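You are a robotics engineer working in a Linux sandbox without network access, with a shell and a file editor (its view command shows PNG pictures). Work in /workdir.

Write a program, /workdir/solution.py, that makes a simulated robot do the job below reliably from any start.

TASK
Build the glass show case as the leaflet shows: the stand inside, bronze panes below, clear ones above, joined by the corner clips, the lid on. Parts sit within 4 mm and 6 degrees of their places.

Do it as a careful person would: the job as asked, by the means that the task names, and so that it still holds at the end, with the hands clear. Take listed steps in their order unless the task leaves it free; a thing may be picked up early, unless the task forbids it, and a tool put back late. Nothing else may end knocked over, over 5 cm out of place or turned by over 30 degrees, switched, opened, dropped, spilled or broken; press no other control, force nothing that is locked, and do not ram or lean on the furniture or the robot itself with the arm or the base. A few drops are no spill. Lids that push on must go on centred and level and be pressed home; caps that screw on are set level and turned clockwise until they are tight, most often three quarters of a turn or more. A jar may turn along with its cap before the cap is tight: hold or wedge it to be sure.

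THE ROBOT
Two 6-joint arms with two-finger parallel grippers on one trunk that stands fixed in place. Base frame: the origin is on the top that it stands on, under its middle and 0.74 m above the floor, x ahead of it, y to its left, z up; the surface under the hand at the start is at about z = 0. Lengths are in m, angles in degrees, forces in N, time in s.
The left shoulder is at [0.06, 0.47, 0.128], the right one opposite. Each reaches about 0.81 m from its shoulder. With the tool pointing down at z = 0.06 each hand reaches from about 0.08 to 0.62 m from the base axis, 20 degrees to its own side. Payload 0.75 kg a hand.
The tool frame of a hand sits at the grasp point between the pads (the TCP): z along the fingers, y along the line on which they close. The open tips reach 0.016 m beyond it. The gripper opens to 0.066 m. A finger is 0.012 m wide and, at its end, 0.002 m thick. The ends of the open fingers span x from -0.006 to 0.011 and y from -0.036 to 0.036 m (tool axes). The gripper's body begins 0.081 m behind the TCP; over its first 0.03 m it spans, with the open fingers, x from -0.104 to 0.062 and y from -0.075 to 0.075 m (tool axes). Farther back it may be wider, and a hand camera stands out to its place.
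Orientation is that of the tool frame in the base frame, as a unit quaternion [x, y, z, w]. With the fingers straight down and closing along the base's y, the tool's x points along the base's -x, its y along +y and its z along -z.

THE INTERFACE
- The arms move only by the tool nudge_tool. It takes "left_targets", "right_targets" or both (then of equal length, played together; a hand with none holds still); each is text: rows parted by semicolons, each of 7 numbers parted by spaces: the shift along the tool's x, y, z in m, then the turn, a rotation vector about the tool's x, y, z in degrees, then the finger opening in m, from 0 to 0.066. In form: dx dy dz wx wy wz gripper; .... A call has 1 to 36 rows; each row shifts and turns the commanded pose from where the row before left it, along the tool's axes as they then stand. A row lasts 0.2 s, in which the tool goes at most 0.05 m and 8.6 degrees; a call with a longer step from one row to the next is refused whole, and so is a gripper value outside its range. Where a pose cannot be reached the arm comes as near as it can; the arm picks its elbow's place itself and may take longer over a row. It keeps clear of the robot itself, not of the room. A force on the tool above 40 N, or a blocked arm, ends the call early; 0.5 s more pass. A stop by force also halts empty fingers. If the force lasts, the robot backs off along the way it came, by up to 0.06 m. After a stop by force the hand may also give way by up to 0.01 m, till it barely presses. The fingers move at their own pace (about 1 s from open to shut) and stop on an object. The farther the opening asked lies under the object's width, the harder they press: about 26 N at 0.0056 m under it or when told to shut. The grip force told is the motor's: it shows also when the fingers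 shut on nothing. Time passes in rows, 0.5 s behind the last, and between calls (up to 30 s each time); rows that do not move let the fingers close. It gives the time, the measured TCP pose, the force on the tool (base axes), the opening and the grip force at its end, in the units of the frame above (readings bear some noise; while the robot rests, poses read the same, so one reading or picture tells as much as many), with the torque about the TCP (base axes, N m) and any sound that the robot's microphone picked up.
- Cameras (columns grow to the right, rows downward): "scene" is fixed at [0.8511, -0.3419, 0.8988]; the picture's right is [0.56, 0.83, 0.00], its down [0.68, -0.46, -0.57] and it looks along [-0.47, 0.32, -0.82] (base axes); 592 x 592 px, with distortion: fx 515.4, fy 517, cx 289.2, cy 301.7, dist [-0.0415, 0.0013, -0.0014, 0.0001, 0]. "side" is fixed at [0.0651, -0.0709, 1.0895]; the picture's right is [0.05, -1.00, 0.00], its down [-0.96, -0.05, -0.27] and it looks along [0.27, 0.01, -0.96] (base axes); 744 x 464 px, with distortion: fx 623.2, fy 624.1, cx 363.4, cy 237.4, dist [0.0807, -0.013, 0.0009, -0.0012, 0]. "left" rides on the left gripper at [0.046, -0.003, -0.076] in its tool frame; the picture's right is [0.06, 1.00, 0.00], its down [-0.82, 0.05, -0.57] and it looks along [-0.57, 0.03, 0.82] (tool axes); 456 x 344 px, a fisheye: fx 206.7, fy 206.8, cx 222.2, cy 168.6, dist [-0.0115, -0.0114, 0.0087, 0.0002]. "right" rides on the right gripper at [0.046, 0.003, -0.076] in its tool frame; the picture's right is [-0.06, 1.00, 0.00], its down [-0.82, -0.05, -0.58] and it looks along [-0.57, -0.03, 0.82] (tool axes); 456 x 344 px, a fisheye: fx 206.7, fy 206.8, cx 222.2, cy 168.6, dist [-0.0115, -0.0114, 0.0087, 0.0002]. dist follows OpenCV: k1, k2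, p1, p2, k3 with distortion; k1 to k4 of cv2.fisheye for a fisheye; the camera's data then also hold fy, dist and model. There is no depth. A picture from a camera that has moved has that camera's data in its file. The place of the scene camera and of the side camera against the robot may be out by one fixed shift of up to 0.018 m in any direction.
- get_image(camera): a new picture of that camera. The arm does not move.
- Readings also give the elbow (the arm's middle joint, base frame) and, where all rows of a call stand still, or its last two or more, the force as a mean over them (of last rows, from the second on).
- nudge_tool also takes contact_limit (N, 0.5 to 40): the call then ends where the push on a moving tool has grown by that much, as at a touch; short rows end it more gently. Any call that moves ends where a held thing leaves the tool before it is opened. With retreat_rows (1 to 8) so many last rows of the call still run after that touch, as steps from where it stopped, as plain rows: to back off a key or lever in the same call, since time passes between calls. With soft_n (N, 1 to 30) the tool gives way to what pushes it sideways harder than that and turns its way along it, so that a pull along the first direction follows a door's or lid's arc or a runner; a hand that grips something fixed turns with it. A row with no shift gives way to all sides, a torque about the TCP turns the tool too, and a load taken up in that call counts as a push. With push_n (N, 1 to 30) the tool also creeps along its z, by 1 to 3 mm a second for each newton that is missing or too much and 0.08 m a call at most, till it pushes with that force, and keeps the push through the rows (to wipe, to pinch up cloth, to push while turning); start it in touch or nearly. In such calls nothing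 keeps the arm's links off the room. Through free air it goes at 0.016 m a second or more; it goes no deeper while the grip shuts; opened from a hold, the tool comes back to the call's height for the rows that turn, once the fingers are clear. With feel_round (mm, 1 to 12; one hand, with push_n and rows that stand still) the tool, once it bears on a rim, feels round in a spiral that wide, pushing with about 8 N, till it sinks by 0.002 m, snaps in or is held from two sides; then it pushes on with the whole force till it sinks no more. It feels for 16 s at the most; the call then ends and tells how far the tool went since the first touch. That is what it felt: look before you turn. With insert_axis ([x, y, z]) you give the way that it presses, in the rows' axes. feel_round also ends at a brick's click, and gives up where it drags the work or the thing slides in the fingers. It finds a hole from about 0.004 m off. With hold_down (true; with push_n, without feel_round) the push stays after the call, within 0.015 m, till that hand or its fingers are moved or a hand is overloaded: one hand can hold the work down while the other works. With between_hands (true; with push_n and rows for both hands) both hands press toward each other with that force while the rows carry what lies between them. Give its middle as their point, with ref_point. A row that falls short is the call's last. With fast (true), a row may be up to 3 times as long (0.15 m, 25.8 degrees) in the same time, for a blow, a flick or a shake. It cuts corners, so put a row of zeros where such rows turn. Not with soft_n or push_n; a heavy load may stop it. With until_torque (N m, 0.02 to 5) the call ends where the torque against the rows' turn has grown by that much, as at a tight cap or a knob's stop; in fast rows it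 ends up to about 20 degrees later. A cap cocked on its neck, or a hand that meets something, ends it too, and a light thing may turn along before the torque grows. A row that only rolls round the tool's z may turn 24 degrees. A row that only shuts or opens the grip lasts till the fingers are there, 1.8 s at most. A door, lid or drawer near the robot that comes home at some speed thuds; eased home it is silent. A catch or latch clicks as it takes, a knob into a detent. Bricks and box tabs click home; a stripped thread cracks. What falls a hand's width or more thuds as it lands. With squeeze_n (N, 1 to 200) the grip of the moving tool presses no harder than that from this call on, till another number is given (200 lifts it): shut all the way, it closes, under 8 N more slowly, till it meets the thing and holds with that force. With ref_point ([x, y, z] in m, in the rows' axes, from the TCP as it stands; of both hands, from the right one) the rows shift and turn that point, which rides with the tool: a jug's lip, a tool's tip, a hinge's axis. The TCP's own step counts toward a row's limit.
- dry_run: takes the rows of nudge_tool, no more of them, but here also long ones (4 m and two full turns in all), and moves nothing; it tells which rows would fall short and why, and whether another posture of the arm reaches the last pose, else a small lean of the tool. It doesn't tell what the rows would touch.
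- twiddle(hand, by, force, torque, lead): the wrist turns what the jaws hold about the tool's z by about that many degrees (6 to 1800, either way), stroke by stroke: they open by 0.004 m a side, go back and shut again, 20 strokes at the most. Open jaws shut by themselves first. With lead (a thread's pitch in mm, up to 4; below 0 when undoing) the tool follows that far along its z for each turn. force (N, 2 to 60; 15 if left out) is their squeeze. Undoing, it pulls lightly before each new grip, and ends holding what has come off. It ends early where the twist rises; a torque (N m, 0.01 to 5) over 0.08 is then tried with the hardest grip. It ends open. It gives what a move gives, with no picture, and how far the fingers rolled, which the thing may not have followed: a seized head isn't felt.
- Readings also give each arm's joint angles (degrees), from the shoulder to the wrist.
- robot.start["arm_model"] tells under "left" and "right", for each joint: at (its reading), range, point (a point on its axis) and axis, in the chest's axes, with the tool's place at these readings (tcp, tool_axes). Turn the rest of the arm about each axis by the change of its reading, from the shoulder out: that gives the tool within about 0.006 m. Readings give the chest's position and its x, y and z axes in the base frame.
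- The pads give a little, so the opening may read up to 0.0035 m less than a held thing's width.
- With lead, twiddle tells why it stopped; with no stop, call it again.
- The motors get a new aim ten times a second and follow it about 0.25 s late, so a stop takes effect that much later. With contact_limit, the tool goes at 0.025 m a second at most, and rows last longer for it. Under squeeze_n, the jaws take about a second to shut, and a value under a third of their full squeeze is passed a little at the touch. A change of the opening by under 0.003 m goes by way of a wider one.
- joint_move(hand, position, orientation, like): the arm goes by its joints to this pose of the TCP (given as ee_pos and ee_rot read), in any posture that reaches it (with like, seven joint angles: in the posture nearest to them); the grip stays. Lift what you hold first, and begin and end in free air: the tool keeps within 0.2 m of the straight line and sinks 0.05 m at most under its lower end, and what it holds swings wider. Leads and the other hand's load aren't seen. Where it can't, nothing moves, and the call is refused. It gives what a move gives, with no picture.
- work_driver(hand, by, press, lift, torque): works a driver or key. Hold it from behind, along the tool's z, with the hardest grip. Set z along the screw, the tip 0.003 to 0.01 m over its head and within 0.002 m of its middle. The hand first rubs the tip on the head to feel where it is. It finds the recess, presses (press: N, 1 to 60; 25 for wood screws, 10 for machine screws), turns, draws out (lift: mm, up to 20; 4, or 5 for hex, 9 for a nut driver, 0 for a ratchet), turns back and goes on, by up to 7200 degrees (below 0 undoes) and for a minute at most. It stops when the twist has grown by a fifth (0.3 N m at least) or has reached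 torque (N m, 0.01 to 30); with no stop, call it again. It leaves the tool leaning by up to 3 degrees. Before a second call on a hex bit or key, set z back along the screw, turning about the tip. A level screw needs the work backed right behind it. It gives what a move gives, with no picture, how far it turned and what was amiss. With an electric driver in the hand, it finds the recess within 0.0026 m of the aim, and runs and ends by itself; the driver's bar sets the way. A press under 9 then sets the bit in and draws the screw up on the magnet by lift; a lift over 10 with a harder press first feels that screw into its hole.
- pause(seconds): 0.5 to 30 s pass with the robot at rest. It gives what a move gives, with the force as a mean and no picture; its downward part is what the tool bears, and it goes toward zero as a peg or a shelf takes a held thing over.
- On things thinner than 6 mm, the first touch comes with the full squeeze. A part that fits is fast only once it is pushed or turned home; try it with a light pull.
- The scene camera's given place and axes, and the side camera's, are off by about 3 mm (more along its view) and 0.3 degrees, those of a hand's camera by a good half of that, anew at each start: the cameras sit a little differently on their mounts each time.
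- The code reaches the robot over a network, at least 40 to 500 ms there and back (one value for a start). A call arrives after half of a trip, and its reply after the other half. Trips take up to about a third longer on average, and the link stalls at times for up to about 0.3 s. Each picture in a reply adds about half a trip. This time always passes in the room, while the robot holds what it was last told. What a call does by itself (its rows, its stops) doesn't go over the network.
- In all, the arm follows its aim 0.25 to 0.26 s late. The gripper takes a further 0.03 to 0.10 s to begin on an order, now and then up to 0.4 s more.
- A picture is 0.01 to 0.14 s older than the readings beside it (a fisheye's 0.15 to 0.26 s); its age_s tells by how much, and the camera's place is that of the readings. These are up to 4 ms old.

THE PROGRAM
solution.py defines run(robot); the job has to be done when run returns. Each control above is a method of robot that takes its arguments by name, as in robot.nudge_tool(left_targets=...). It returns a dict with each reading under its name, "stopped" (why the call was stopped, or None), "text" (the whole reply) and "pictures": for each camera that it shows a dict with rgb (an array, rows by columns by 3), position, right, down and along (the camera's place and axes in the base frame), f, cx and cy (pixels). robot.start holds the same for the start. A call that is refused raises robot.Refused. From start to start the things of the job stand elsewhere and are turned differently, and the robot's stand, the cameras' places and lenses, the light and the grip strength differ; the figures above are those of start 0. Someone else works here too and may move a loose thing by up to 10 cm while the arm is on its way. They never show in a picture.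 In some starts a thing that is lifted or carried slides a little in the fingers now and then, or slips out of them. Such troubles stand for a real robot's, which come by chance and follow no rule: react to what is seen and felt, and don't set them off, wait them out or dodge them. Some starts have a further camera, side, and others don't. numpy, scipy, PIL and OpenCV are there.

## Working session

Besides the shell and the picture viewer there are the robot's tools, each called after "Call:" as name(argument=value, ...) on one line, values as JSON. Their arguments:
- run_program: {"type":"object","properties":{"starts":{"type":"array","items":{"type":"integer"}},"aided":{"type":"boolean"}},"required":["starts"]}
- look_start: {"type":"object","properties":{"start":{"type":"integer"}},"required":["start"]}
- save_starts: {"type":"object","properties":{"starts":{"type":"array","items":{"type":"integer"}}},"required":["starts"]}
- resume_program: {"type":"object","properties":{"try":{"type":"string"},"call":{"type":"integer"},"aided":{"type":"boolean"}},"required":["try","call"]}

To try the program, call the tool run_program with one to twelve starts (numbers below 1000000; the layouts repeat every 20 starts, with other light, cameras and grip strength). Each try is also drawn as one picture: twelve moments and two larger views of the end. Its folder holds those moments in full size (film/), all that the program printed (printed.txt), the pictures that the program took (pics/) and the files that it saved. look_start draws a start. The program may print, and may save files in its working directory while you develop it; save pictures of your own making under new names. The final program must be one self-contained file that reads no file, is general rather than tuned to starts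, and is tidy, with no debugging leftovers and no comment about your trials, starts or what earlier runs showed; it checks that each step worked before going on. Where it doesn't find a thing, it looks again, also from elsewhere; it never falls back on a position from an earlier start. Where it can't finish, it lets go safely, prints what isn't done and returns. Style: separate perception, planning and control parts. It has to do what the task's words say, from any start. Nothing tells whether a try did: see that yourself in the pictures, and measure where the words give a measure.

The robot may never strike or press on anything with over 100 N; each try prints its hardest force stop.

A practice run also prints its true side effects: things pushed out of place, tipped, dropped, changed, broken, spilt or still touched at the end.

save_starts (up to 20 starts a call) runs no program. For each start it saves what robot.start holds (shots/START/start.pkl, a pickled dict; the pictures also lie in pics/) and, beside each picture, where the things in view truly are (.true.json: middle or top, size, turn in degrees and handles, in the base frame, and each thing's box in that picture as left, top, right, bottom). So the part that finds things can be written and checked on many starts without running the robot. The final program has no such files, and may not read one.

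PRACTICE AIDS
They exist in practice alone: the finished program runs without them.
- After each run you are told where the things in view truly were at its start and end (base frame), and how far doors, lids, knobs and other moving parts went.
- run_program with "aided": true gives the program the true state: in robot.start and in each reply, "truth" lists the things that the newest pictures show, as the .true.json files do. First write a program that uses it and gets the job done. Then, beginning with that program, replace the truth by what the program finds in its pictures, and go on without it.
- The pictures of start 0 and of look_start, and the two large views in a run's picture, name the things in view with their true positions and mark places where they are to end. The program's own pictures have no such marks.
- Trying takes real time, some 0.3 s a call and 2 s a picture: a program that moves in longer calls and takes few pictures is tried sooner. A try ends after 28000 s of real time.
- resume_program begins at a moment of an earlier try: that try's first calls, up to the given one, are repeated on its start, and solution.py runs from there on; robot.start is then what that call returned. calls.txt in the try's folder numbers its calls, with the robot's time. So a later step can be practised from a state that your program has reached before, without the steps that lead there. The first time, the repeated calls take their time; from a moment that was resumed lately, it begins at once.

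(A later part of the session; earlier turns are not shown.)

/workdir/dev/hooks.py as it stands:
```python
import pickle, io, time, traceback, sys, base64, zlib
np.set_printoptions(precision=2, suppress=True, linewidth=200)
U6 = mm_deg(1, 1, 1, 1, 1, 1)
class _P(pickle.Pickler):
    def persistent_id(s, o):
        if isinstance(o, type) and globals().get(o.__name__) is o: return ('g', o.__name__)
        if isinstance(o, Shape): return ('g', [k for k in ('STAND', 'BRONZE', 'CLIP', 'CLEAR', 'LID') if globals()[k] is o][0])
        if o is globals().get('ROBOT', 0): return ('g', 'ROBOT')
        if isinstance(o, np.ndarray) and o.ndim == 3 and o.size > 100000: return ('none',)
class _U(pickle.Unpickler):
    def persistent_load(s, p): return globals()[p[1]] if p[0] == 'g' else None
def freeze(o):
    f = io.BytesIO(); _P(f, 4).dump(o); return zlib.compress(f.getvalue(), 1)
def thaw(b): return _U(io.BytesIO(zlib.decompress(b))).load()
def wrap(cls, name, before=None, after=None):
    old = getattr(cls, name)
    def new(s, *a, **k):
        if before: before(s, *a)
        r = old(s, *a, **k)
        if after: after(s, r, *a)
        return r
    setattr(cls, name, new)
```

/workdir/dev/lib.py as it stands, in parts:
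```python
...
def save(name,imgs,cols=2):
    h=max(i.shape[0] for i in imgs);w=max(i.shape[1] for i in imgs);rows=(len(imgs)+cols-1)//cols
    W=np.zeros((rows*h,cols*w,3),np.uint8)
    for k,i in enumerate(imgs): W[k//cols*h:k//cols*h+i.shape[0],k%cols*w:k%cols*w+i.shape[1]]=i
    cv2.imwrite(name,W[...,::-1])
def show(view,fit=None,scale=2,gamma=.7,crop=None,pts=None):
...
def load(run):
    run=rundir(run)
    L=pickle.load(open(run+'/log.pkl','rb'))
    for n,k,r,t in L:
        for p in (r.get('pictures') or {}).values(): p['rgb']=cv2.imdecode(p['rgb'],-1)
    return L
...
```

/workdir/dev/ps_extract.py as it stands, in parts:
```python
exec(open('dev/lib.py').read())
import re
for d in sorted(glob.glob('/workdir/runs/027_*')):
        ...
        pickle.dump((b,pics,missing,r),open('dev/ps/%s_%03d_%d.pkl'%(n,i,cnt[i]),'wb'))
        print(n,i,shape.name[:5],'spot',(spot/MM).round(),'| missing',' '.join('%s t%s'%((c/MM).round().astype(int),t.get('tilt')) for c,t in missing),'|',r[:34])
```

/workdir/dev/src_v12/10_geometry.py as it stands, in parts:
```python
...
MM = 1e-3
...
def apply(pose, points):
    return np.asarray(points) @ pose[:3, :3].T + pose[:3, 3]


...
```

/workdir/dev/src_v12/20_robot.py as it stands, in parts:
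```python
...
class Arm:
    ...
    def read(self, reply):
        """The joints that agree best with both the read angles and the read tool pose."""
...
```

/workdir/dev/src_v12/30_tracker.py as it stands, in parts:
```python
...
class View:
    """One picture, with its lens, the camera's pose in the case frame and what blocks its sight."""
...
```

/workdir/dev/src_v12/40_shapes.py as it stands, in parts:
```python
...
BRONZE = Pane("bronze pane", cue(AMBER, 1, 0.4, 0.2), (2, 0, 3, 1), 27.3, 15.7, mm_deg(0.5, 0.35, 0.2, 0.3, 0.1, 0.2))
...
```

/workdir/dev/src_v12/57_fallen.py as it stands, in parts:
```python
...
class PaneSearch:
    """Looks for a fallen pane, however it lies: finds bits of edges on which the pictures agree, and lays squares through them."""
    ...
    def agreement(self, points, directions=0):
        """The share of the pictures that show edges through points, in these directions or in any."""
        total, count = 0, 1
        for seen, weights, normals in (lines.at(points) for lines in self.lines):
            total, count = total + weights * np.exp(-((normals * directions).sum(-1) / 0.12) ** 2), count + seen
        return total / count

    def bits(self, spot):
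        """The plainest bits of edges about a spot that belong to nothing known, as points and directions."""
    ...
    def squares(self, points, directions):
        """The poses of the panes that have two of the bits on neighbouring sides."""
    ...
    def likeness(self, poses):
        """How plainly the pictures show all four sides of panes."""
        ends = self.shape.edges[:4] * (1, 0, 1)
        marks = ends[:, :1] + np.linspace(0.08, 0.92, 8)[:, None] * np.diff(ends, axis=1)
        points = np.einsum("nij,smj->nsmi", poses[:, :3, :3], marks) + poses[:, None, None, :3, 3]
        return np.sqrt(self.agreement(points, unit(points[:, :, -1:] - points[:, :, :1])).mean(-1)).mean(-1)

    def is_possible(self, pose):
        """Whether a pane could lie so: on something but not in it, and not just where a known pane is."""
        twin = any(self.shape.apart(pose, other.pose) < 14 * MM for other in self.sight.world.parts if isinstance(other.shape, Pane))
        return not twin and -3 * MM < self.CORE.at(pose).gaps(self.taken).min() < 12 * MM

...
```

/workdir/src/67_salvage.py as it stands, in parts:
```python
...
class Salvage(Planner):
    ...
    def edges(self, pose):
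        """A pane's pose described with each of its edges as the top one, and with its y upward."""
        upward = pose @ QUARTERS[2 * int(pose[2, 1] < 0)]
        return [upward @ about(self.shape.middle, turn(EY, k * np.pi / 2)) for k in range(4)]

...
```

```bash
cd /workdir; sed -i 's/^import re$/import re;ROBOT=None/' dev/ps_extract.py; python3 dev/ps_extract.py > dev/ps/index.txt; wc -l dev/ps/index.txt; cut -c1-170 dev/ps/index.txt | sed 's/  */ /g; s/bronz spot//; s/| missing/|/'
```

```text
157 dev/ps/index.txt
503 70  [-30. 31.] | [-15 138 40] t91 | 0.41 at 175.4 -106.0 73.7 tilt 23 
503 85  [ 175. -106.] | [-15 138 40] t91 | 0.48 at 172.9 -276.0 78.0 tilt 20 
503 105  [ 173. -276.] | [-15 138 40] t91 | 0.47 at 193.5 -73.0 62.3 tilt 5 er
503 128  [193. -73.] | [-15 138 40] t91 | none
503 140  [240. -90.] | [-15 138 40] t91 | none
503 152  [ 40. -90.] | [-15 138 40] t91 | 0.72 at -14.1 138.4 40.4 tilt 84 e
503 239  [44. 87.] | [73 78 98] t90 | 0.58 at 72.9 77.2 97.9 tilt 0 err 
503 298  [ 48. 175.] | [ 47 175 70] t0 | 0.41 at 169.9 47.4 59.5 tilt 32 er
503 323  [26. 82.] | [ 24 132 92] t7 | none
503 335  [40. 90.] | [ 24 132 92] t7 | 0.52 at 47.3 -70.4 66.7 tilt 57 er
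503 355  [ 47. -70.] | [ 24 132 92] t7 | none
503 367  [ 40. -90.] | [ 24 132 92] t7 | 0.41 at 161.3 -202.6 77.2 tilt 29 
503 390  [ 161. -203.] | [ 24 132 92] t7 | none
503 402  [ 240. -280.] | [ 24 132 92] t7 | none
503 414  [240. -90.] | [ 24 132 92] t7 | 0.62 at 6.3 -67.4 98.0 tilt 7 err 
503 438  [ 6. -67.] | [ 24 132 92] t7 | 0.41 at 166.2 -106.8 158.3 tilt 4 
503 460  [ 166. -107.] | [ 24 132 92] t7 | 0.44 at 354.0 124.8 48.1 tilt 48 e
503 475  [354. 125.] | [ 24 132 92] t7 | 0.83 at 200.5 292.6 53.3 tilt 7 er
503 497  [201. 293.] | [ 24 132 92] t7 | 0.48 at 130.4 175.1 85.9 tilt 0 er
503 565  [130. 175.] | [ 24 132 92] t7 | 0.52 at 23.1 131.8 87.6 tilt 3 err
503 589  [ 2. 174.] | [ 77 159 34] t90 | 0.63 at 76.9 159.1 34.5 tilt 90 er
505 82  [-30. -37.] | [-75 56 46] t90 | none
505 94  [ 40. -90.] | [-75 56 46] t90 | 0.58 at -122.0 -256.3 57.7 tilt 20
507 394 clear spot [ -17. -140.] | [ -20 -213 32] t77 | none
507 407 clear spot [ 40. -90.] | [ -20 -213 32] t77 | 0.38 at 176.8 -183.2 92.2 tilt 56 
507 422 clear spot [ 177. -183.] | [ -20 -213 32] t77 | none
507 434 clear spot [240. -90.] | [ -20 -213 32] t77 | none
507 457 clear spot [ 43. -122.] | [ -31 -213 30] t79 [ 47 -140 65] t58 | 0.41 at 137.2 -302.6 65.2 tilt 49 
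507 473 clear spot [ 137. -303.] | [ -31 -213 30] t79 [ 47 -140 65] t58 | 0.62 at -30.6 -213.3 30.2 tilt 78 
507 489 clear spot [ -19. -186.] | [ -19 -188 34] t90 [ 32 -137 38] t91 | 0.39 at 163.6 -302.8 65.1 tilt 36 
507 511 clear spot [ 164. -303.] | [ -19 -188 34] t90 [ 32 -137 38] t91 | none
507 523 clear spot [ 240. -280.] | [ -19 -188 34] t90 [ 32 -137 38] t91 | none
507 535 clear spot [ 40. -280.] | [ -19 -188 34] t90 [ 32 -137 38] t91 | 0.41 at 166.8 -49.3 55.4 tilt 37 e
507 550 clear spot [167. -49.] | [ -19 -188 34] t90 [ 32 -137 38] t91 | none
507 562 clear spot [240. -90.] | [ -19 -188 34] t90 [ 32 -137 38] t91 | none
507 574 clear spot [ 40. -90.] | [ -19 -188 34] t90 [ 32 -137 38] t91 | none
507 586 clear spot [240. 90.] | [ -19 -188 34] t90 [ 32 -137 38] t91 | none
507 598 clear spot [40. 90.] | [ -19 -188 34] t90 [ 32 -137 38] t91 | 0.41 at 157.1 292.4 61.7 tilt 40 e
507 619 clear spot [157. 292.] | [ -19 -188 34] t90 [ 32 -137 38] t91 | none
507 631 clear spot [240. 280.] | [ -19 -188 34] t90 [ 32 -137 38] t91 | none
507 643 clear spot [ 40. 280.] | [ -19 -188 34] t90 [ 32 -137 38] t91 | none
507 655 clear spot [240. 460.] | [ -19 -188 34] t90 [ 32 -137 38] t91 | none
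507 667 clear spot [ 40. 460.] | [ -19 -188 34] t90 [ 32 -137 38] t91 | none
509 330 clear spot [ -33. -173.] | [ -13 -167 33] t73 | none
509 342 clear spot [ 40. -90.] | [ -13 -167 33] t73 | 0.61 at -12.4 -167.5 33.5 tilt 73 
509 358 clear spot [ -40. -156.] | [ -23 -161 31] t76 | 0.41 at -12.4 -5.1 183.7 tilt 68 e
509 372 clear spot [-12. -5.] | [ -23 -161 31] t76 | 0.46 at 180.6 -176.0 59.2 tilt 25 
509 394 clear spot [ 181. -176.] | [ -23 -161 31] t76 | 0.77 at -23.2 -160.7 31.3 tilt 75 
509 410 clear spot [ -12. -188.] | [ -14 -178 33] t73 | 0.68 at -14.1 -178.1 33.3 tilt 73 
509 466 clear spot [ -7. -154.] | [ 16 -169 34] t90 | 0.71 at 15.2 -169.5 33.7 tilt 89 e
511 71  [-27. 29.] | [ -9 134 40] t90 | 0.73 at 164.9 -157.7 85.5 tilt 27 
511 94  [ 165. -158.] | [ -9 134 40] t90 | none
511 106  [240. -90.] | [ -9 134 40] t90 | 0.45 at 204.4 -163.7 70.4 tilt 8 e
511 128  [ 204. -164.] | [ -9 134 40] t90 | 0.45 at 198.1 -224.3 70.8 tilt 2 e
511 150  [ 198. -224.] | [ -9 134 40] t90 | 0.63 at 200.9 -279.6 63.8 tilt 2 e
511 170  [ 201. -280.] | [ -9 134 40] t90 | none
511 182  [ 240. -280.] | [ -9 134 40] t90 | 0.60 at 189.6 -337.5 69.2 tilt 10 
511 204  [ 190. -337.] | [ -9 134 40] t90 | 0.50 at 230.7 -484.2 59.5 tilt 29 
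511 257  [62. -1.] | [-10 134 40] t90 [66 37 98] t0 | 0.48 at 184.0 -114.3 111.8 tilt 1 
511 280  [ 184. -114.] | [-10 134 40] t90 [66 37 98] t0 | 0.54 at 199.0 -350.3 66.6 tilt 5 e
511 300  [ 199. -350.] | [-10 134 40] t90 [66 37 98] t0 | 0.50 at 199.7 -220.8 75.1 tilt 1 e
511 323  [ 200. -221.] | [-10 134 40] t90 [66 37 98] t0 | 0.41 at 231.6 -451.6 80.7 tilt 29 
511 345  [ 232. -452.] | [-10 134 40] t90 [66 37 98] t0 | 0.45 at 188.3 -336.7 64.8 tilt 12 
511 366  [ 188. -337.] | [-10 134 40] t90 [66 37 98] t0 | none
511 378  [ 240. -280.] | [-10 134 40] t90 [66 37 98] t0 | 0.47 at 214.9 -81.3 65.4 tilt 19 e
511 393  [215. -81.] | [-10 134 40] t90 [66 37 98] t0 | 0.54 at 203.8 -231.9 65.3 tilt 5 e
511 415  [ 204. -232.] | [-10 134 40] t90 [66 37 98] t0 | 0.43 at 200.9 -324.0 67.0 tilt 3 e
511 437  [ 201. -324.] | [-10 134 40] t90 [66 37 98] t0 | 0.43 at 242.2 -467.2 79.1 tilt 30 
511 485  [ 231. -484.] | [-17 135 40] t89 [114 103 40] t96 | 0.39 at 240.9 -483.0 79.0 tilt 30 
511 497  [ 242. -467.] | [-17 135 40] t89 [114 103 40] t96 | 0.44 at 190.5 -332.2 66.0 tilt 8 e
511 519  [ 191. -332.] | [-17 135 40] t89 [114 103 40] t96 | 0.62 at 195.2 -150.1 72.4 tilt 1 e
511 542  [ 195. -150.] | [-17 135 40] t89 [114 103 40] t96 | 0.49 at 198.7 -314.5 66.3 tilt 1 e
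511 564  [ 199. -315.] | [-17 135 40] t89 [114 103 40] t96 | 0.43 at 207.3 -187.6 69.7 tilt 10 
511 585  [ 207. -188.] | [-17 135 40] t89 [114 103 40] t96 | 0.51 at 182.1 -317.8 74.3 tilt 18 
511 607  [ 182. -318.] | [-17 135 40] t89 [114 103 40] t96 | 0.43 at 195.8 -381.1 67.3 tilt 3 e
511 629  [ 196. -381.] | [-17 135 40] t89 [114 103 40] t96 | 0.52 at 186.7 -263.8 53.7 tilt 17 
513 70  [-30. -57.] | [-153 24 14] t78 | 0.88 at -152.9 24.7 14.3 tilt 78 e
513 122  [131. 226.] | [ 89 174 60] t55 | 0.67 at 89.9 174.4 60.6 tilt 55 er
513 173  [ 90. 174.] | [ 80 174 34] t90 | 0.79 at 80.2 174.2 34.3 tilt 90 er
513 196  [ 43. 161.] | [ 72 193 34] t90 | 0.68 at 71.4 193.6 34.5 tilt 90 er
513 278  [-153. 25.] | [-153 24 14] t78 | 0.78 at -153.1 24.8 15.0 tilt 78 e
513 290  [-153. 25.] | [-153 24 14] t78 | 0.79 at -152.8 24.8 15.3 tilt 78 e
513 302  [-153. 25.] | [-153 24 14] t78 | 0.39 at -191.4 4.0 43.8 tilt 40 er
513 320  [-160. 90.] | [-153 24 14] t78 | 0.79 at -152.8 25.2 14.9 tilt 78 e
514 80  [-29. 8.] | [ -9 102 43] t94 | 0.54 at -8.6 102.5 44.3 tilt 82 er
514 97  [-18. 79.] | [-12 83 45] t94 | 0.45 at -12.6 -149.6 77.8 tilt 2 e
514 119  [ -13. -150.] | [-12 83 45] t94 | 0.45 at 66.9 -8.9 65.8 tilt 34 err
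514 139  [67. -9.] | [-12 83 45] t94 | 0.46 at -95.9 -109.0 61.8 tilt 41 
514 154  [ -96. -109.] | [-12 83 45] t94 | 0.71 at -12.5 82.1 46.4 tilt 82 er
514 215  [-7. 27.] | [ 37 157 83] t90 | none
514 227  [40. 90.] | [ 37 157 83] t90 | 0.39 at 70.0 -112.0 87.5 tilt 1 er
514 242  [ 70. -112.] | [ 37 157 83] t90 | 0.57 at 172.5 -233.3 61.4 tilt 29 
514 263  [ 172. -233.] | [ 37 157 83] t90 | 0.51 at 241.4 -486.9 76.5 tilt 29 
514 279  [ -7. 323.] | [ 51 174 70] t5 [ 36 157 83] t90 | 0.68 at 35.9 156.7 83.7 tilt 20 er
514 299  [ -6. 321.] | [ 51 173 70] t5 [ 48 156 85] t90 | 0.57 at 48.1 174.5 85.3 tilt 6 err
514 317  [ -6. 322.] | [ 51 173 70] t5 [ 48 155 85] t90 | 0.68 at 46.9 155.7 86.6 tilt 5 err
515 74  [-21. 77.] | [ 22 116 81] t52 | 0.44 at 62.5 -105.9 82.9 tilt 11 e
515 89  [ 62. -106.] | [ 22 116 81] t52 | 0.45 at -5.4 -171.5 68.8 tilt 7 er
515 140  [ 64. 161.] | [ 13 121 76] t50 [219 310 14] t83 | 0.91 at 220.0 310.1 14.3 tilt 81 e
515 156  [ 94. 289.] | [ 13 122 76] t50 [131 175 70] t0 | 0.51 at 130.8 174.9 83.3 tilt 0 er
515 172  [ 12. 325.] | [-13 163 33] t74 [ 47 175 70] t0 | 0.39 at 31.3 158.9 34.4 tilt 85 er
515 247  [ 29. 129.] | [-21 163 34] t90 [ 33 147 39] t90 | 0.57 at -20.4 163.3 33.8 tilt 90 e
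515 297  [220. 310.] | [220 310 14] t83 [ 62 150 74] t31 | 0.84 at 219.8 310.1 15.1 tilt 82 e
515 309  [220. 310.] | [220 310 14] t83 [ 62 150 74] t31 | 0.84 at 219.9 310.0 14.6 tilt 81 e
515 321  [220. 310.] | [220 310 14] t83 [ 62 150 74] t31 | 0.84 at 220.2 310.1 14.5 tilt 82 e
516 76  [-29. -5.] | [-2 91 44] t93 | 0.70 at -2.4 90.6 44.7 tilt 81 err
516 130  [ -8. -34.] | [ 5 -77 49] t124 | 0.68 at 5.3 -77.7 49.5 tilt 56 err
516 189  [ 51. 108.] | [ 13 133 40] t89 | 0.42 at 237.8 -81.2 174.4 tilt 18 
516 203  [238. -81.] | [ 13 133 40] t89 | 0.75 at -16.3 95.4 107.7 tilt 51 e
516 225  [-16. 95.] | [ 13 134 40] t89 | none
516 237  [40. 90.] | [ 13 134 40] t89 | 0.57 at 13.3 133.4 41.0 tilt 84 er
516 314  [41. 62.] | [160 13 18] t90 | 0.41 at -103.7 205.7 58.8 tilt 37 
516 335  [-104. 206.] | [160 13 18] t90 | none
516 347  [-160. 280.] | [160 13 18] t90 | 0.39 at -25.9 123.8 65.3 tilt 49 e
516 369  [-26. 124.] | [160 13 18] t90 | 0.80 at 159.7 13.0 18.6 tilt 90 er
516 385  [170. 24.] | [170 25 18] t90 | 0.49 at 193.8 179.4 63.6 tilt 4 er
516 407  [194. 179.] | [170 25 18] t90 | 0.90 at 170.4 24.6 18.0 tilt 90 er
518 69  [-27. -56.] | [-136 -6 18] t74 | 0.82 at -136.8 -6.4 17.8 tilt 73 e
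518 121  [129. 121.] | [283 199 3] t90 | 0.40 at 46.6 174.7 84.1 tilt 0 err
518 206  [100. 319.] | [283 199 3] t90 | 0.89 at 283.4 198.6 2.7 tilt 90 er
518 219  [-137. -6.] | [-137 -6 18] t74 | none
518 231  [-160. -90.] | [-137 -6 18] t74 | 0.82 at -135.3 -6.0 17.9 tilt 74 e
518 243  [283. 199.] | [283 199 3] t90 | 0.87 at 283.5 198.7 3.3 tilt 90 er
518 255  [-135. -6.] | [-137 -6 18] t74 | 0.69 at -134.7 -6.0 19.5 tilt 73 e
518 267  [284. 199.] | [283 199 3] t90 | 0.87 at 283.2 199.0 3.2 tilt 90 er
518 279  [-135. -6.] | [-137 -6 18] t74 | 0.73 at -134.8 -5.8 17.7 tilt 75 e
518 291  [283. 199.] | [283 199 3] t90 | 0.88 at 283.5 198.7 3.2 tilt 90 er
518 303  [-135. -6.] | [-137 -6 18] t74 | none
518 315  [-160. -90.] | [-137 -6 18] t74 | 0.65 at -136.6 -6.1 17.5 tilt 74 e
518 339  [-137. -6.] | [-137 -6 18] t74 | 0.83 at -134.9 -6.7 19.2 tilt 75 e
518 363  [-135. -7.] | [-137 -6 18] t74 | 0.71 at -136.8 -6.2 17.9 tilt 74 e
518 423  [-160. -90.] | [-137 -6 18] t74 | 0.74 at -134.8 -8.1 20.7 tilt 74 e
519 72  [-27. -55.] | [-66 59 46] t90 | 0.66 at -68.1 60.8 47.5 tilt 85 er
519 132  [23. 44.] | [-37 222 28] t90 | 0.58 at 129.1 175.2 85.0 tilt 0 er
519 187  [ 20. 114.] | [ 99 157 34] t90 [-37 222 28] t90 | 0.83 at -37.1 222.0 29.1 tilt 78 e
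519 244  [ 42. 271.] | [ 99 157 34] t90 | 0.67 at 99.5 156.3 33.7 tilt 89 er
519 266  [-27. -25.] | [-25 -49 90] t36 | 0.63 at -3.4 104.9 95.1 tilt 47 er
519 282  [ -3. 105.] | [-25 -49 90] t36 | 0.58 at 0.2 61.4 97.6 tilt 1 err 0
519 294  [ 0. 61.] | [-25 -49 90] t36 | 0.73 at -25.6 -48.6 89.8 tilt 36 e
524 74  [-10. -45.] | [-131 -75 24] t90 | 0.66 at 128.9 169.5 85.1 tilt 0 er
524 125  [ 60. 117.] | [-131 -75 24] t90 [143 122 31] t93 | 0.92 at -131.1 -74.1 24.7 tilt 66 
524 186  [-7. 37.] | [100 225 32] t94 [144 122 33] t90 | none
524 198  [40. 90.] | [100 225 32] t94 [144 122 33] t90 | none
524 210  [ 40. -90.] | [100 225 32] t94 [144 122 33] t90 | none
524 222  [-160. 90.] | [100 225 32] t94 [144 122 33] t90 | 0.40 at 54.6 167.2 42.4 tilt 80 er
524 238  [ 69. 181.] | [100 245 28] t91 [144 122 31] t93 | 0.40 at 154.4 2.8 53.3 tilt 48 err
524 253  [154. 3.] | [100 245 28] t91 [144 122 31] t93 | 0.50 at 127.8 -167.6 98.4 tilt 1 e
524 273  [ 128. -168.] | [100 245 28] t91 [144 122 31] t93 | 0.47 at 60.6 -0.2 97.8 tilt 2 err 
524 324  [ 90. 285.] | [ 99 245 28] t91 [144 121 31] t93 | 0.73 at 99.5 245.5 28.8 tilt 79 er
524 336  [100. 246.] | [ 99 245 28] t91 [144 121 31] t93 | 0.76 at 99.9 245.2 28.4 tilt 80 er
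524 349  [100. 245.] | [ 99 245 28] t91 [144 121 31] t93 | none
524 361  [ 40. 280.] | [ 99 245 28] t91 [144 121 31] t93 | 0.77 at 99.6 245.2 28.8 tilt 80 er
524 373  [100. 245.] | [ 99 245 28] t91 [144 121 31] t93 | 0.72 at 99.6 245.4 29.0 tilt 79 er
524 397  [ 40. 280.] | [ 99 245 28] t91 [144 121 31] t93 | none
524 409  [240. 280.] | [ 99 245 28] t91 [144 121 31] t93 | 0.70 at 100.0 245.5 29.2 tilt 79 e
524 457  [ 40. 280.] | [ 99 245 28] t91 [144 121 31] t93 | 0.71 at 99.9 245.5 28.7 tilt 79 er
524 589  [240. 280.] | [ 99 245 28] t91 [144 121 31] t93 | 0.64 at 100.1 245.4 29.5 tilt 79 e
```

```bash
cd /workdir; cat > dev/ps.py <<'E'
exec(open('/workdir/dev/lib.py').read());ROBOT=None
def ps_load(name):
    f=sorted(glob.glob('/workdir/dev/ps/%s*.pkl'%name))[0]
    b,pics,missing,r=pickle.load(open(f,'rb'))
    sight,views,shape,spot=thaw(b)
    for v,p in zip(views,pics):
        w=View(dict(p,rgb=cv2.imdecode(p['rgb'],-1)),v.gains);v.rgb,v.smooth=w.rgb,w.smooth
    return sight,views,shape,spot,missing
def outline_pts(pose,n=12):
    e=BRONZE.edges[:4]*(1,0,1);return apply(pose,(e[:,:1]+np.linspace(0,1,n)[:,None]*np.diff(e,axis=1)).reshape(-1,3))
E
cat > dev/t30.py <<'E'
exec(open('/workdir/dev/ps.py').read())
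for name in sys.argv[1:]:
    sight,views,shape,spot,missing=ps_load(name)
    save('v/ps_%s.png'%name,[show(v,scale=1.3,pts=np.array([c for c,t in missing])) for v in views],3)
E
python3 dev/t30.py 503_070 505_082 507_394 511_071
```

```text
(no output)
```

View /workdir/v/ps_503_070.png

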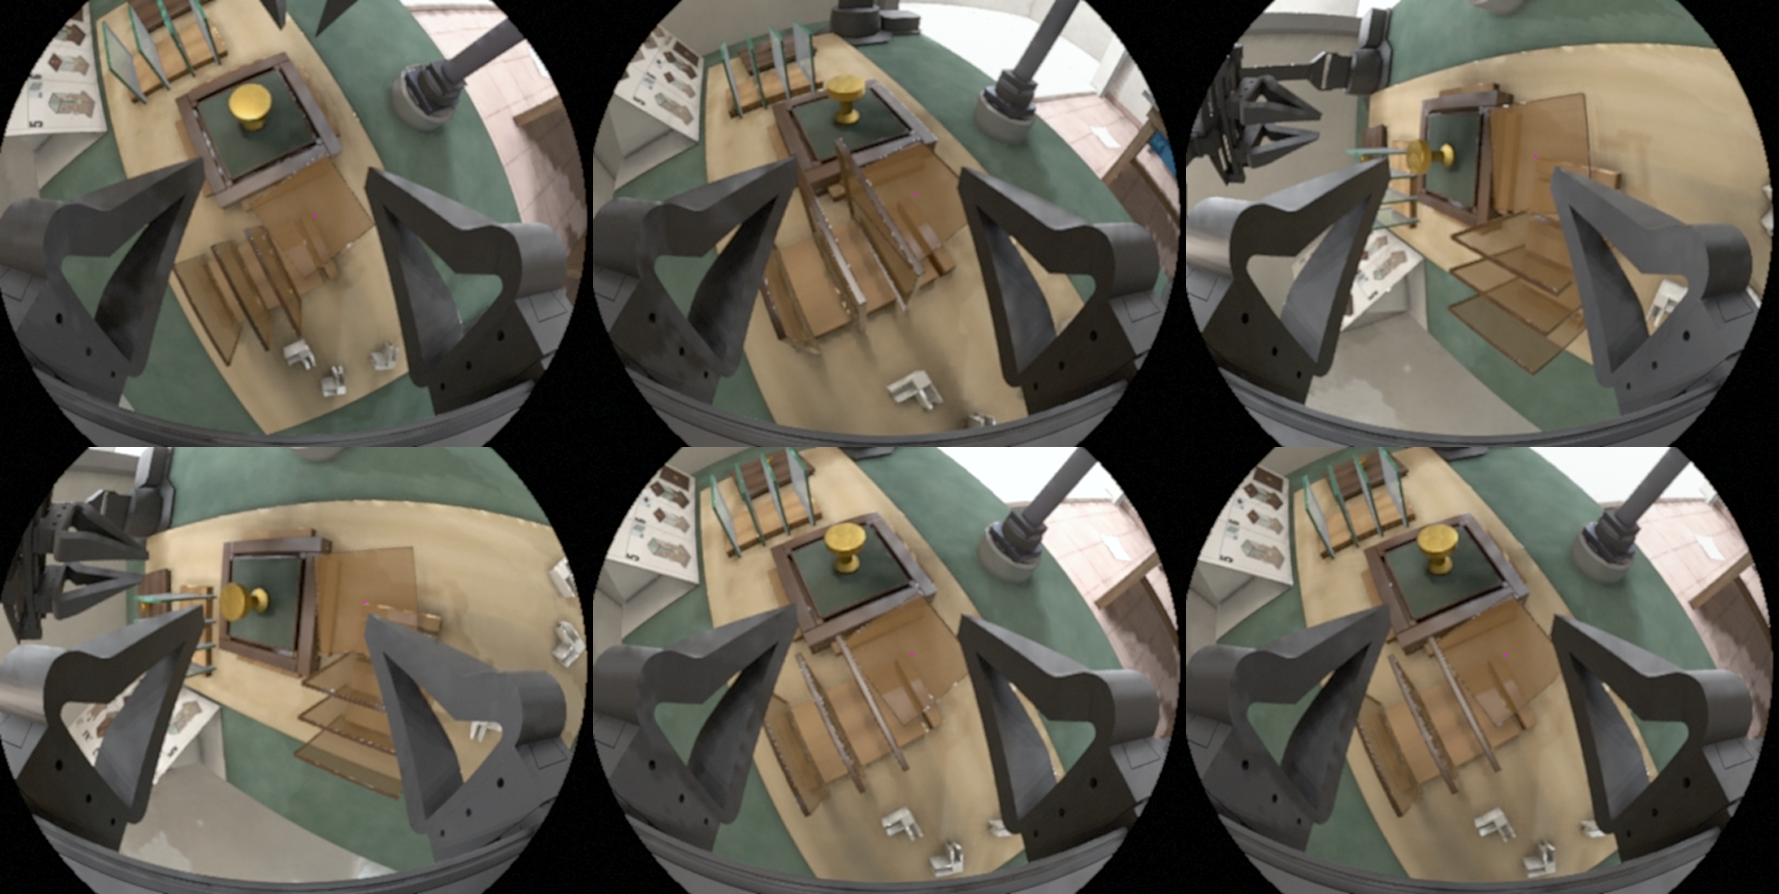

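View /workdir/v/ps_507_394.png

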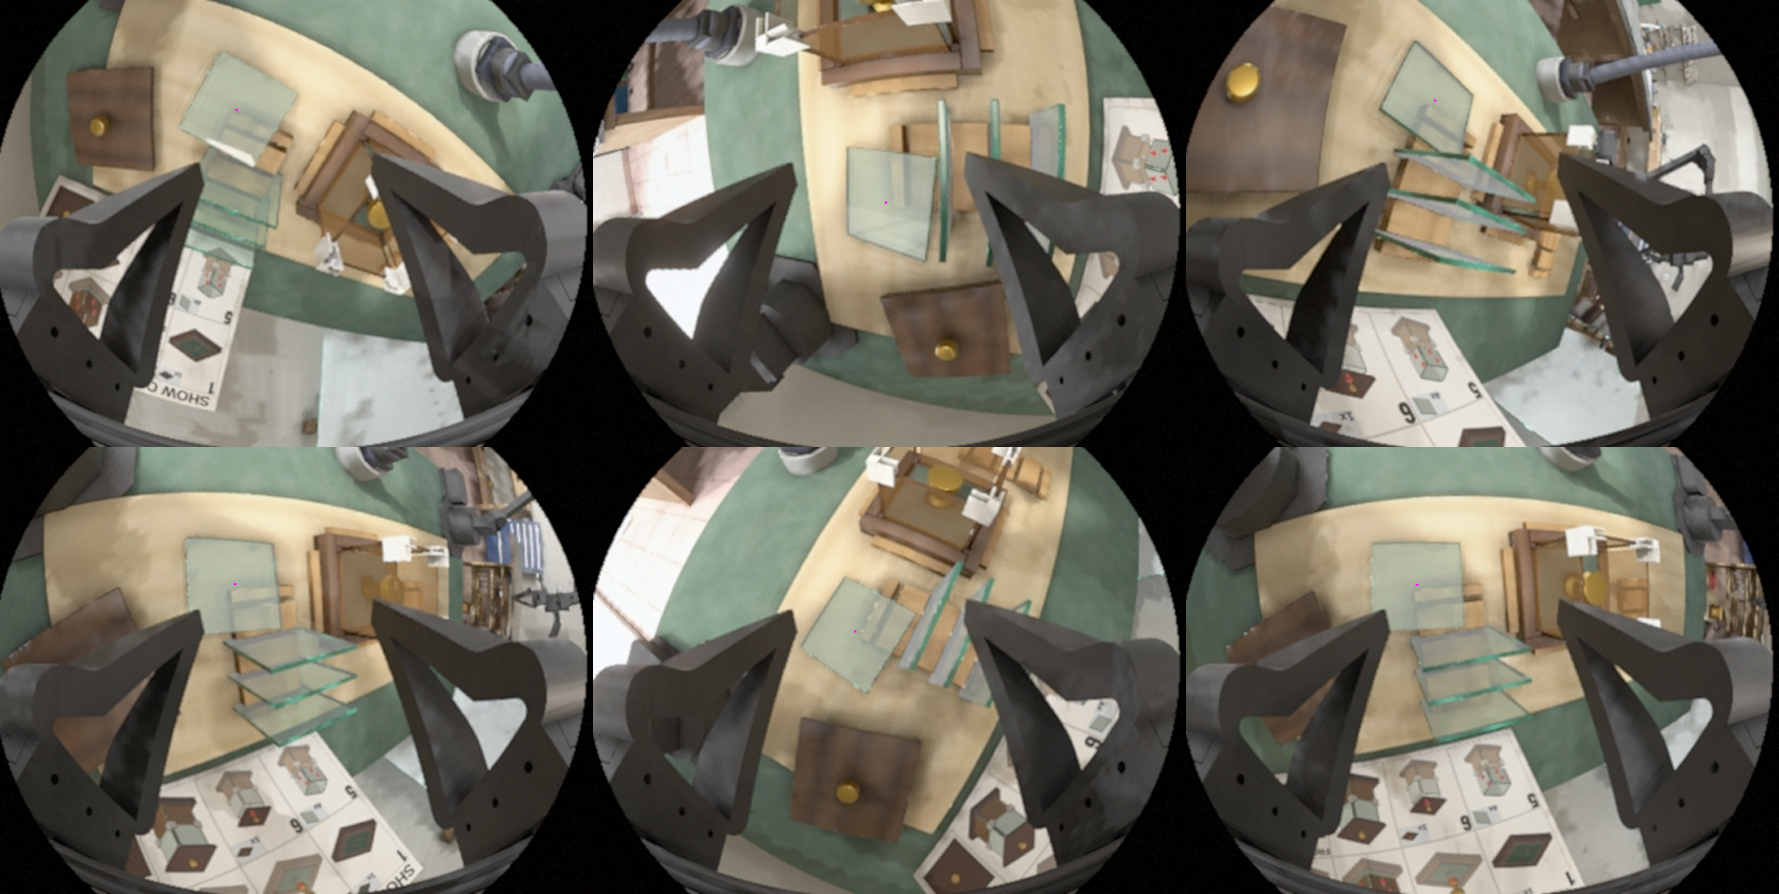

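```bash
cd /workdir; cat src/10_geometry.py | sed -n 60,173p; cat > dev/t31.py <<'E'
exec(open('/workdir/dev/ps.py').read())
for name in sys.argv[1:]:
    sight,views,shape,spot,missing=ps_load(name);c=min((c for c,t in missing),key=lambda c:np.linalg.norm(c[:2]-spot))
    t=time.time();s=PaneSearch(sight,views,shape);t1=time.time();P,D=s.bits(spot);t2=time.time();Q=s.squares(P,D);like=s.likeness(Q);t3=time.time()
    o=np.argsort(-like);mid=Q[o,:3,3]+Q[o,:3,2]*.0545;d=np.linalg.norm(mid-c,axis=1);k=np.nonzero(d<6*MM)[0]
    sc=s.agreement(P,D)
    print(name,'t %.1f %.1f %.1f'%(t1-t,t2-t1,t3-t2),'bits',len(P),'last score %.2f'%sc[-1],'near',(np.linalg.norm(P-c,axis=1)<.08).sum(),'squares',len(Q),'top %.2f'%like[o[0]],'true ranks',k[:5],like[o[k[:3]]],[s.is_possible(Q[o[j]]) for j in k[:5]])
    save('v/ps_%s.png'%name,[show(v,scale=1.3,pts=P) for v in views[:3]],3)
E
(python3 dev/t31.py 503_070 505_082 507_394 &  python3 dev/t31.py 511_071 509_330 524_198; wait)
```

```text
def motion_of(pose):
    return np.r_[pose[:3, 3], Rotation.from_matrix(pose[:3, :3]).as_rotvec()]


def apply(pose, points):
    return np.asarray(points) @ pose[:3, :3].T + pose[:3, 3]


def nudged(pose, step):
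    """The pose shifted and turned about its own origin, along the outer frame's axes."""
    return frame(motion(step)[:3, :3] @ pose[:3, :3], pose[:3, 3] + step[:3])


def offset(pose, goal):
    """The step by which nudged() takes a pose to a goal."""
    return np.r_[goal[:3, 3] - pose[:3, 3], Rotation.from_matrix(goal[:3, :3] @ pose[:3, :3].T).as_rotvec()]


def raised(pose, height):
    return shift(0, 0, height) @ pose


def about(point, pose):
    """The same turn, made about a point."""
    return shift(*point) @ pose @ shift(*-np.asarray(point))


def swing(points):
    """For each point, the matrix that gives its travel from a small shift and turn about the origin."""
    turning = np.cross(np.eye(3), np.asarray(points)[:, None]).transpose(0, 2, 1)
    return np.concatenate([np.broadcast_to(np.eye(3), turning.shape), turning], 2)


def mm_deg(*values):
    """Three lengths and three angles, in metres and radians."""
    return np.array(values) * np.repeat([MM, DEG], 3)


def unit(vectors):
    vectors = np.asarray(vectors, float)
    return vectors / (np.linalg.norm(vectors, axis=-1, keepdims=True) + 1e-12)


def corners(*spans):
    return np.array(list(itertools.product(*spans)), float)


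def ring(radius, height, count=12):
    angles = np.arange(count) * 2 * np.pi / count
    return np.c_[radius * np.cos(angles), radius * np.sin(angles), np.full(count, height)]


class Body:
    """A union of convex pieces, each kept as its corner points and its bounding planes."""

    def __init__(self, points, planes, counts):
        self.points, self.planes, self.counts = points, planes, counts
        self.first_points, self.first_planes = (np.cumsum(counts, 0) - counts).T

    def at(self, pose):
        normals = self.planes[:, :3] @ pose[:3, :3].T
        levels = self.planes[:, 3:] - normals @ pose[:3, 3:]
        return Body(apply(pose, self.points), np.concatenate([normals, levels], 1), self.counts)

    def gaps(self, other):
        """Lower bounds of the distances between the pieces of two bodies; below zero where they overlap."""
        return np.maximum(self.beyond_faces(other), other.beyond_faces(self).T)

    def beyond_faces(self, other):
        nearest = np.minimum.reduceat(self.planes[:, :3] @ other.points.T, other.first_points, axis=1)
        return np.maximum.reduceat(nearest + self.planes[:, 3:], self.first_planes, axis=0)

    def distances(self, points):
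        """Lower bounds of how far points are from the body."""
        return np.maximum.reduceat(points @ self.planes[:, :3].T + self.planes[:, 3], self.first_planes, axis=1).min(1)

    def hides(self, eye, points, grown=0.0):
        """Which lines of sight from the eye pass through the body before they reach their points."""
        start = self.planes[:, :3] @ eye + self.planes[:, 3] - grown
        rate = (points - eye) @ self.planes[:, :3].T + 1e-13
        hit = -start / rate
        enter = np.maximum.reduceat(np.where(rate < 0, hit, 0), self.first_planes, axis=1)
        leave = np.minimum.reduceat(np.where(rate > 0, hit, 1), self.first_planes, axis=1)
        return (np.maximum(enter, 0) < np.minimum(leave, 1)).any(1)


def union(bodies):
    return Body(*(np.concatenate([getattr(body, name) for body in bodies]) for name in ("points", "planes", "counts")))


def hull(points_mm):
    points = np.asarray(points_mm, float) * MM
    planes = np.unique(ConvexHull(points).equations.round(7), axis=0)
    return Body(points, planes, np.array([[len(points), len(planes)]]))


def box(xs, ys, zs):
    return hull(corners(xs, ys, zs))


def block(xs, ys, zs):
    """A box with further planes that touch its upper edges, so that the gaps to slanting things are told more exactly."""
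    plain = box(xs, ys, zs)
    normals = np.array([rot(EZ, k * np.pi / 2) @ rot(EY, -slant * DEG) @ EX for k in range(4) for slant in (10, 22, 35, 50, 68)])
    planes = np.r_[plain.planes, np.c_[normals, -(normals @ plain.points.T).max(1)]]
    return Body(plain.points, planes, np.array([[8, len(planes)]]))


def cylinder(radius, low, high, count=12):
    return hull(np.r_[ring(radius, low, count), ring(radius, high, count)])


503_070 t 1.4 18.8 0.2 bits 1500 last score 0.78 near 66 squares 3368 top 0.81 true ranks [] [] []
505_082 t 2.3 14.1 0.2 bits 1500 last score 0.71 near 87 squares 3423 top 0.74 true ranks [287 334 586 959] [0.62 0.61 0.56] [np.True_, np.True_, np.True_, np.True_]
507_394 t 2.2 16.2 0.1 bits 1500 last score 0.72 near 22 squares 321 top 0.71 true ranks [] [] []
511_071 t 2.3 16.8 0.1 bits 1500 last score 0.81 near 8 squares 2036 top 0.80 true ranks [] [] []
509_330 t 1.5 17.9 0.1 bits 1500 last score 0.73 near 59 squares 889 top 0.67 true ranks [] [] []
524_198 t 2.0 15.8 0.2 bits 1500 last score 0.74 near 116 squares 4027 top 0.71 true ranks [13 14 20 23 28] [0.69 0.69 0.68] [np.False_, np.False_, np.False_, np.False_, np.False_]
```

```bash
cd /workdir; ls v/ps_*; ls dev/ps | wc -l; diff -rq src dev/src_v12
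```

```text
v/ps_503_070.png
v/ps_505_082.png
v/ps_507_394.png
v/ps_509_330.png
v/ps_511_071.png
v/ps_524_198.png
158
```

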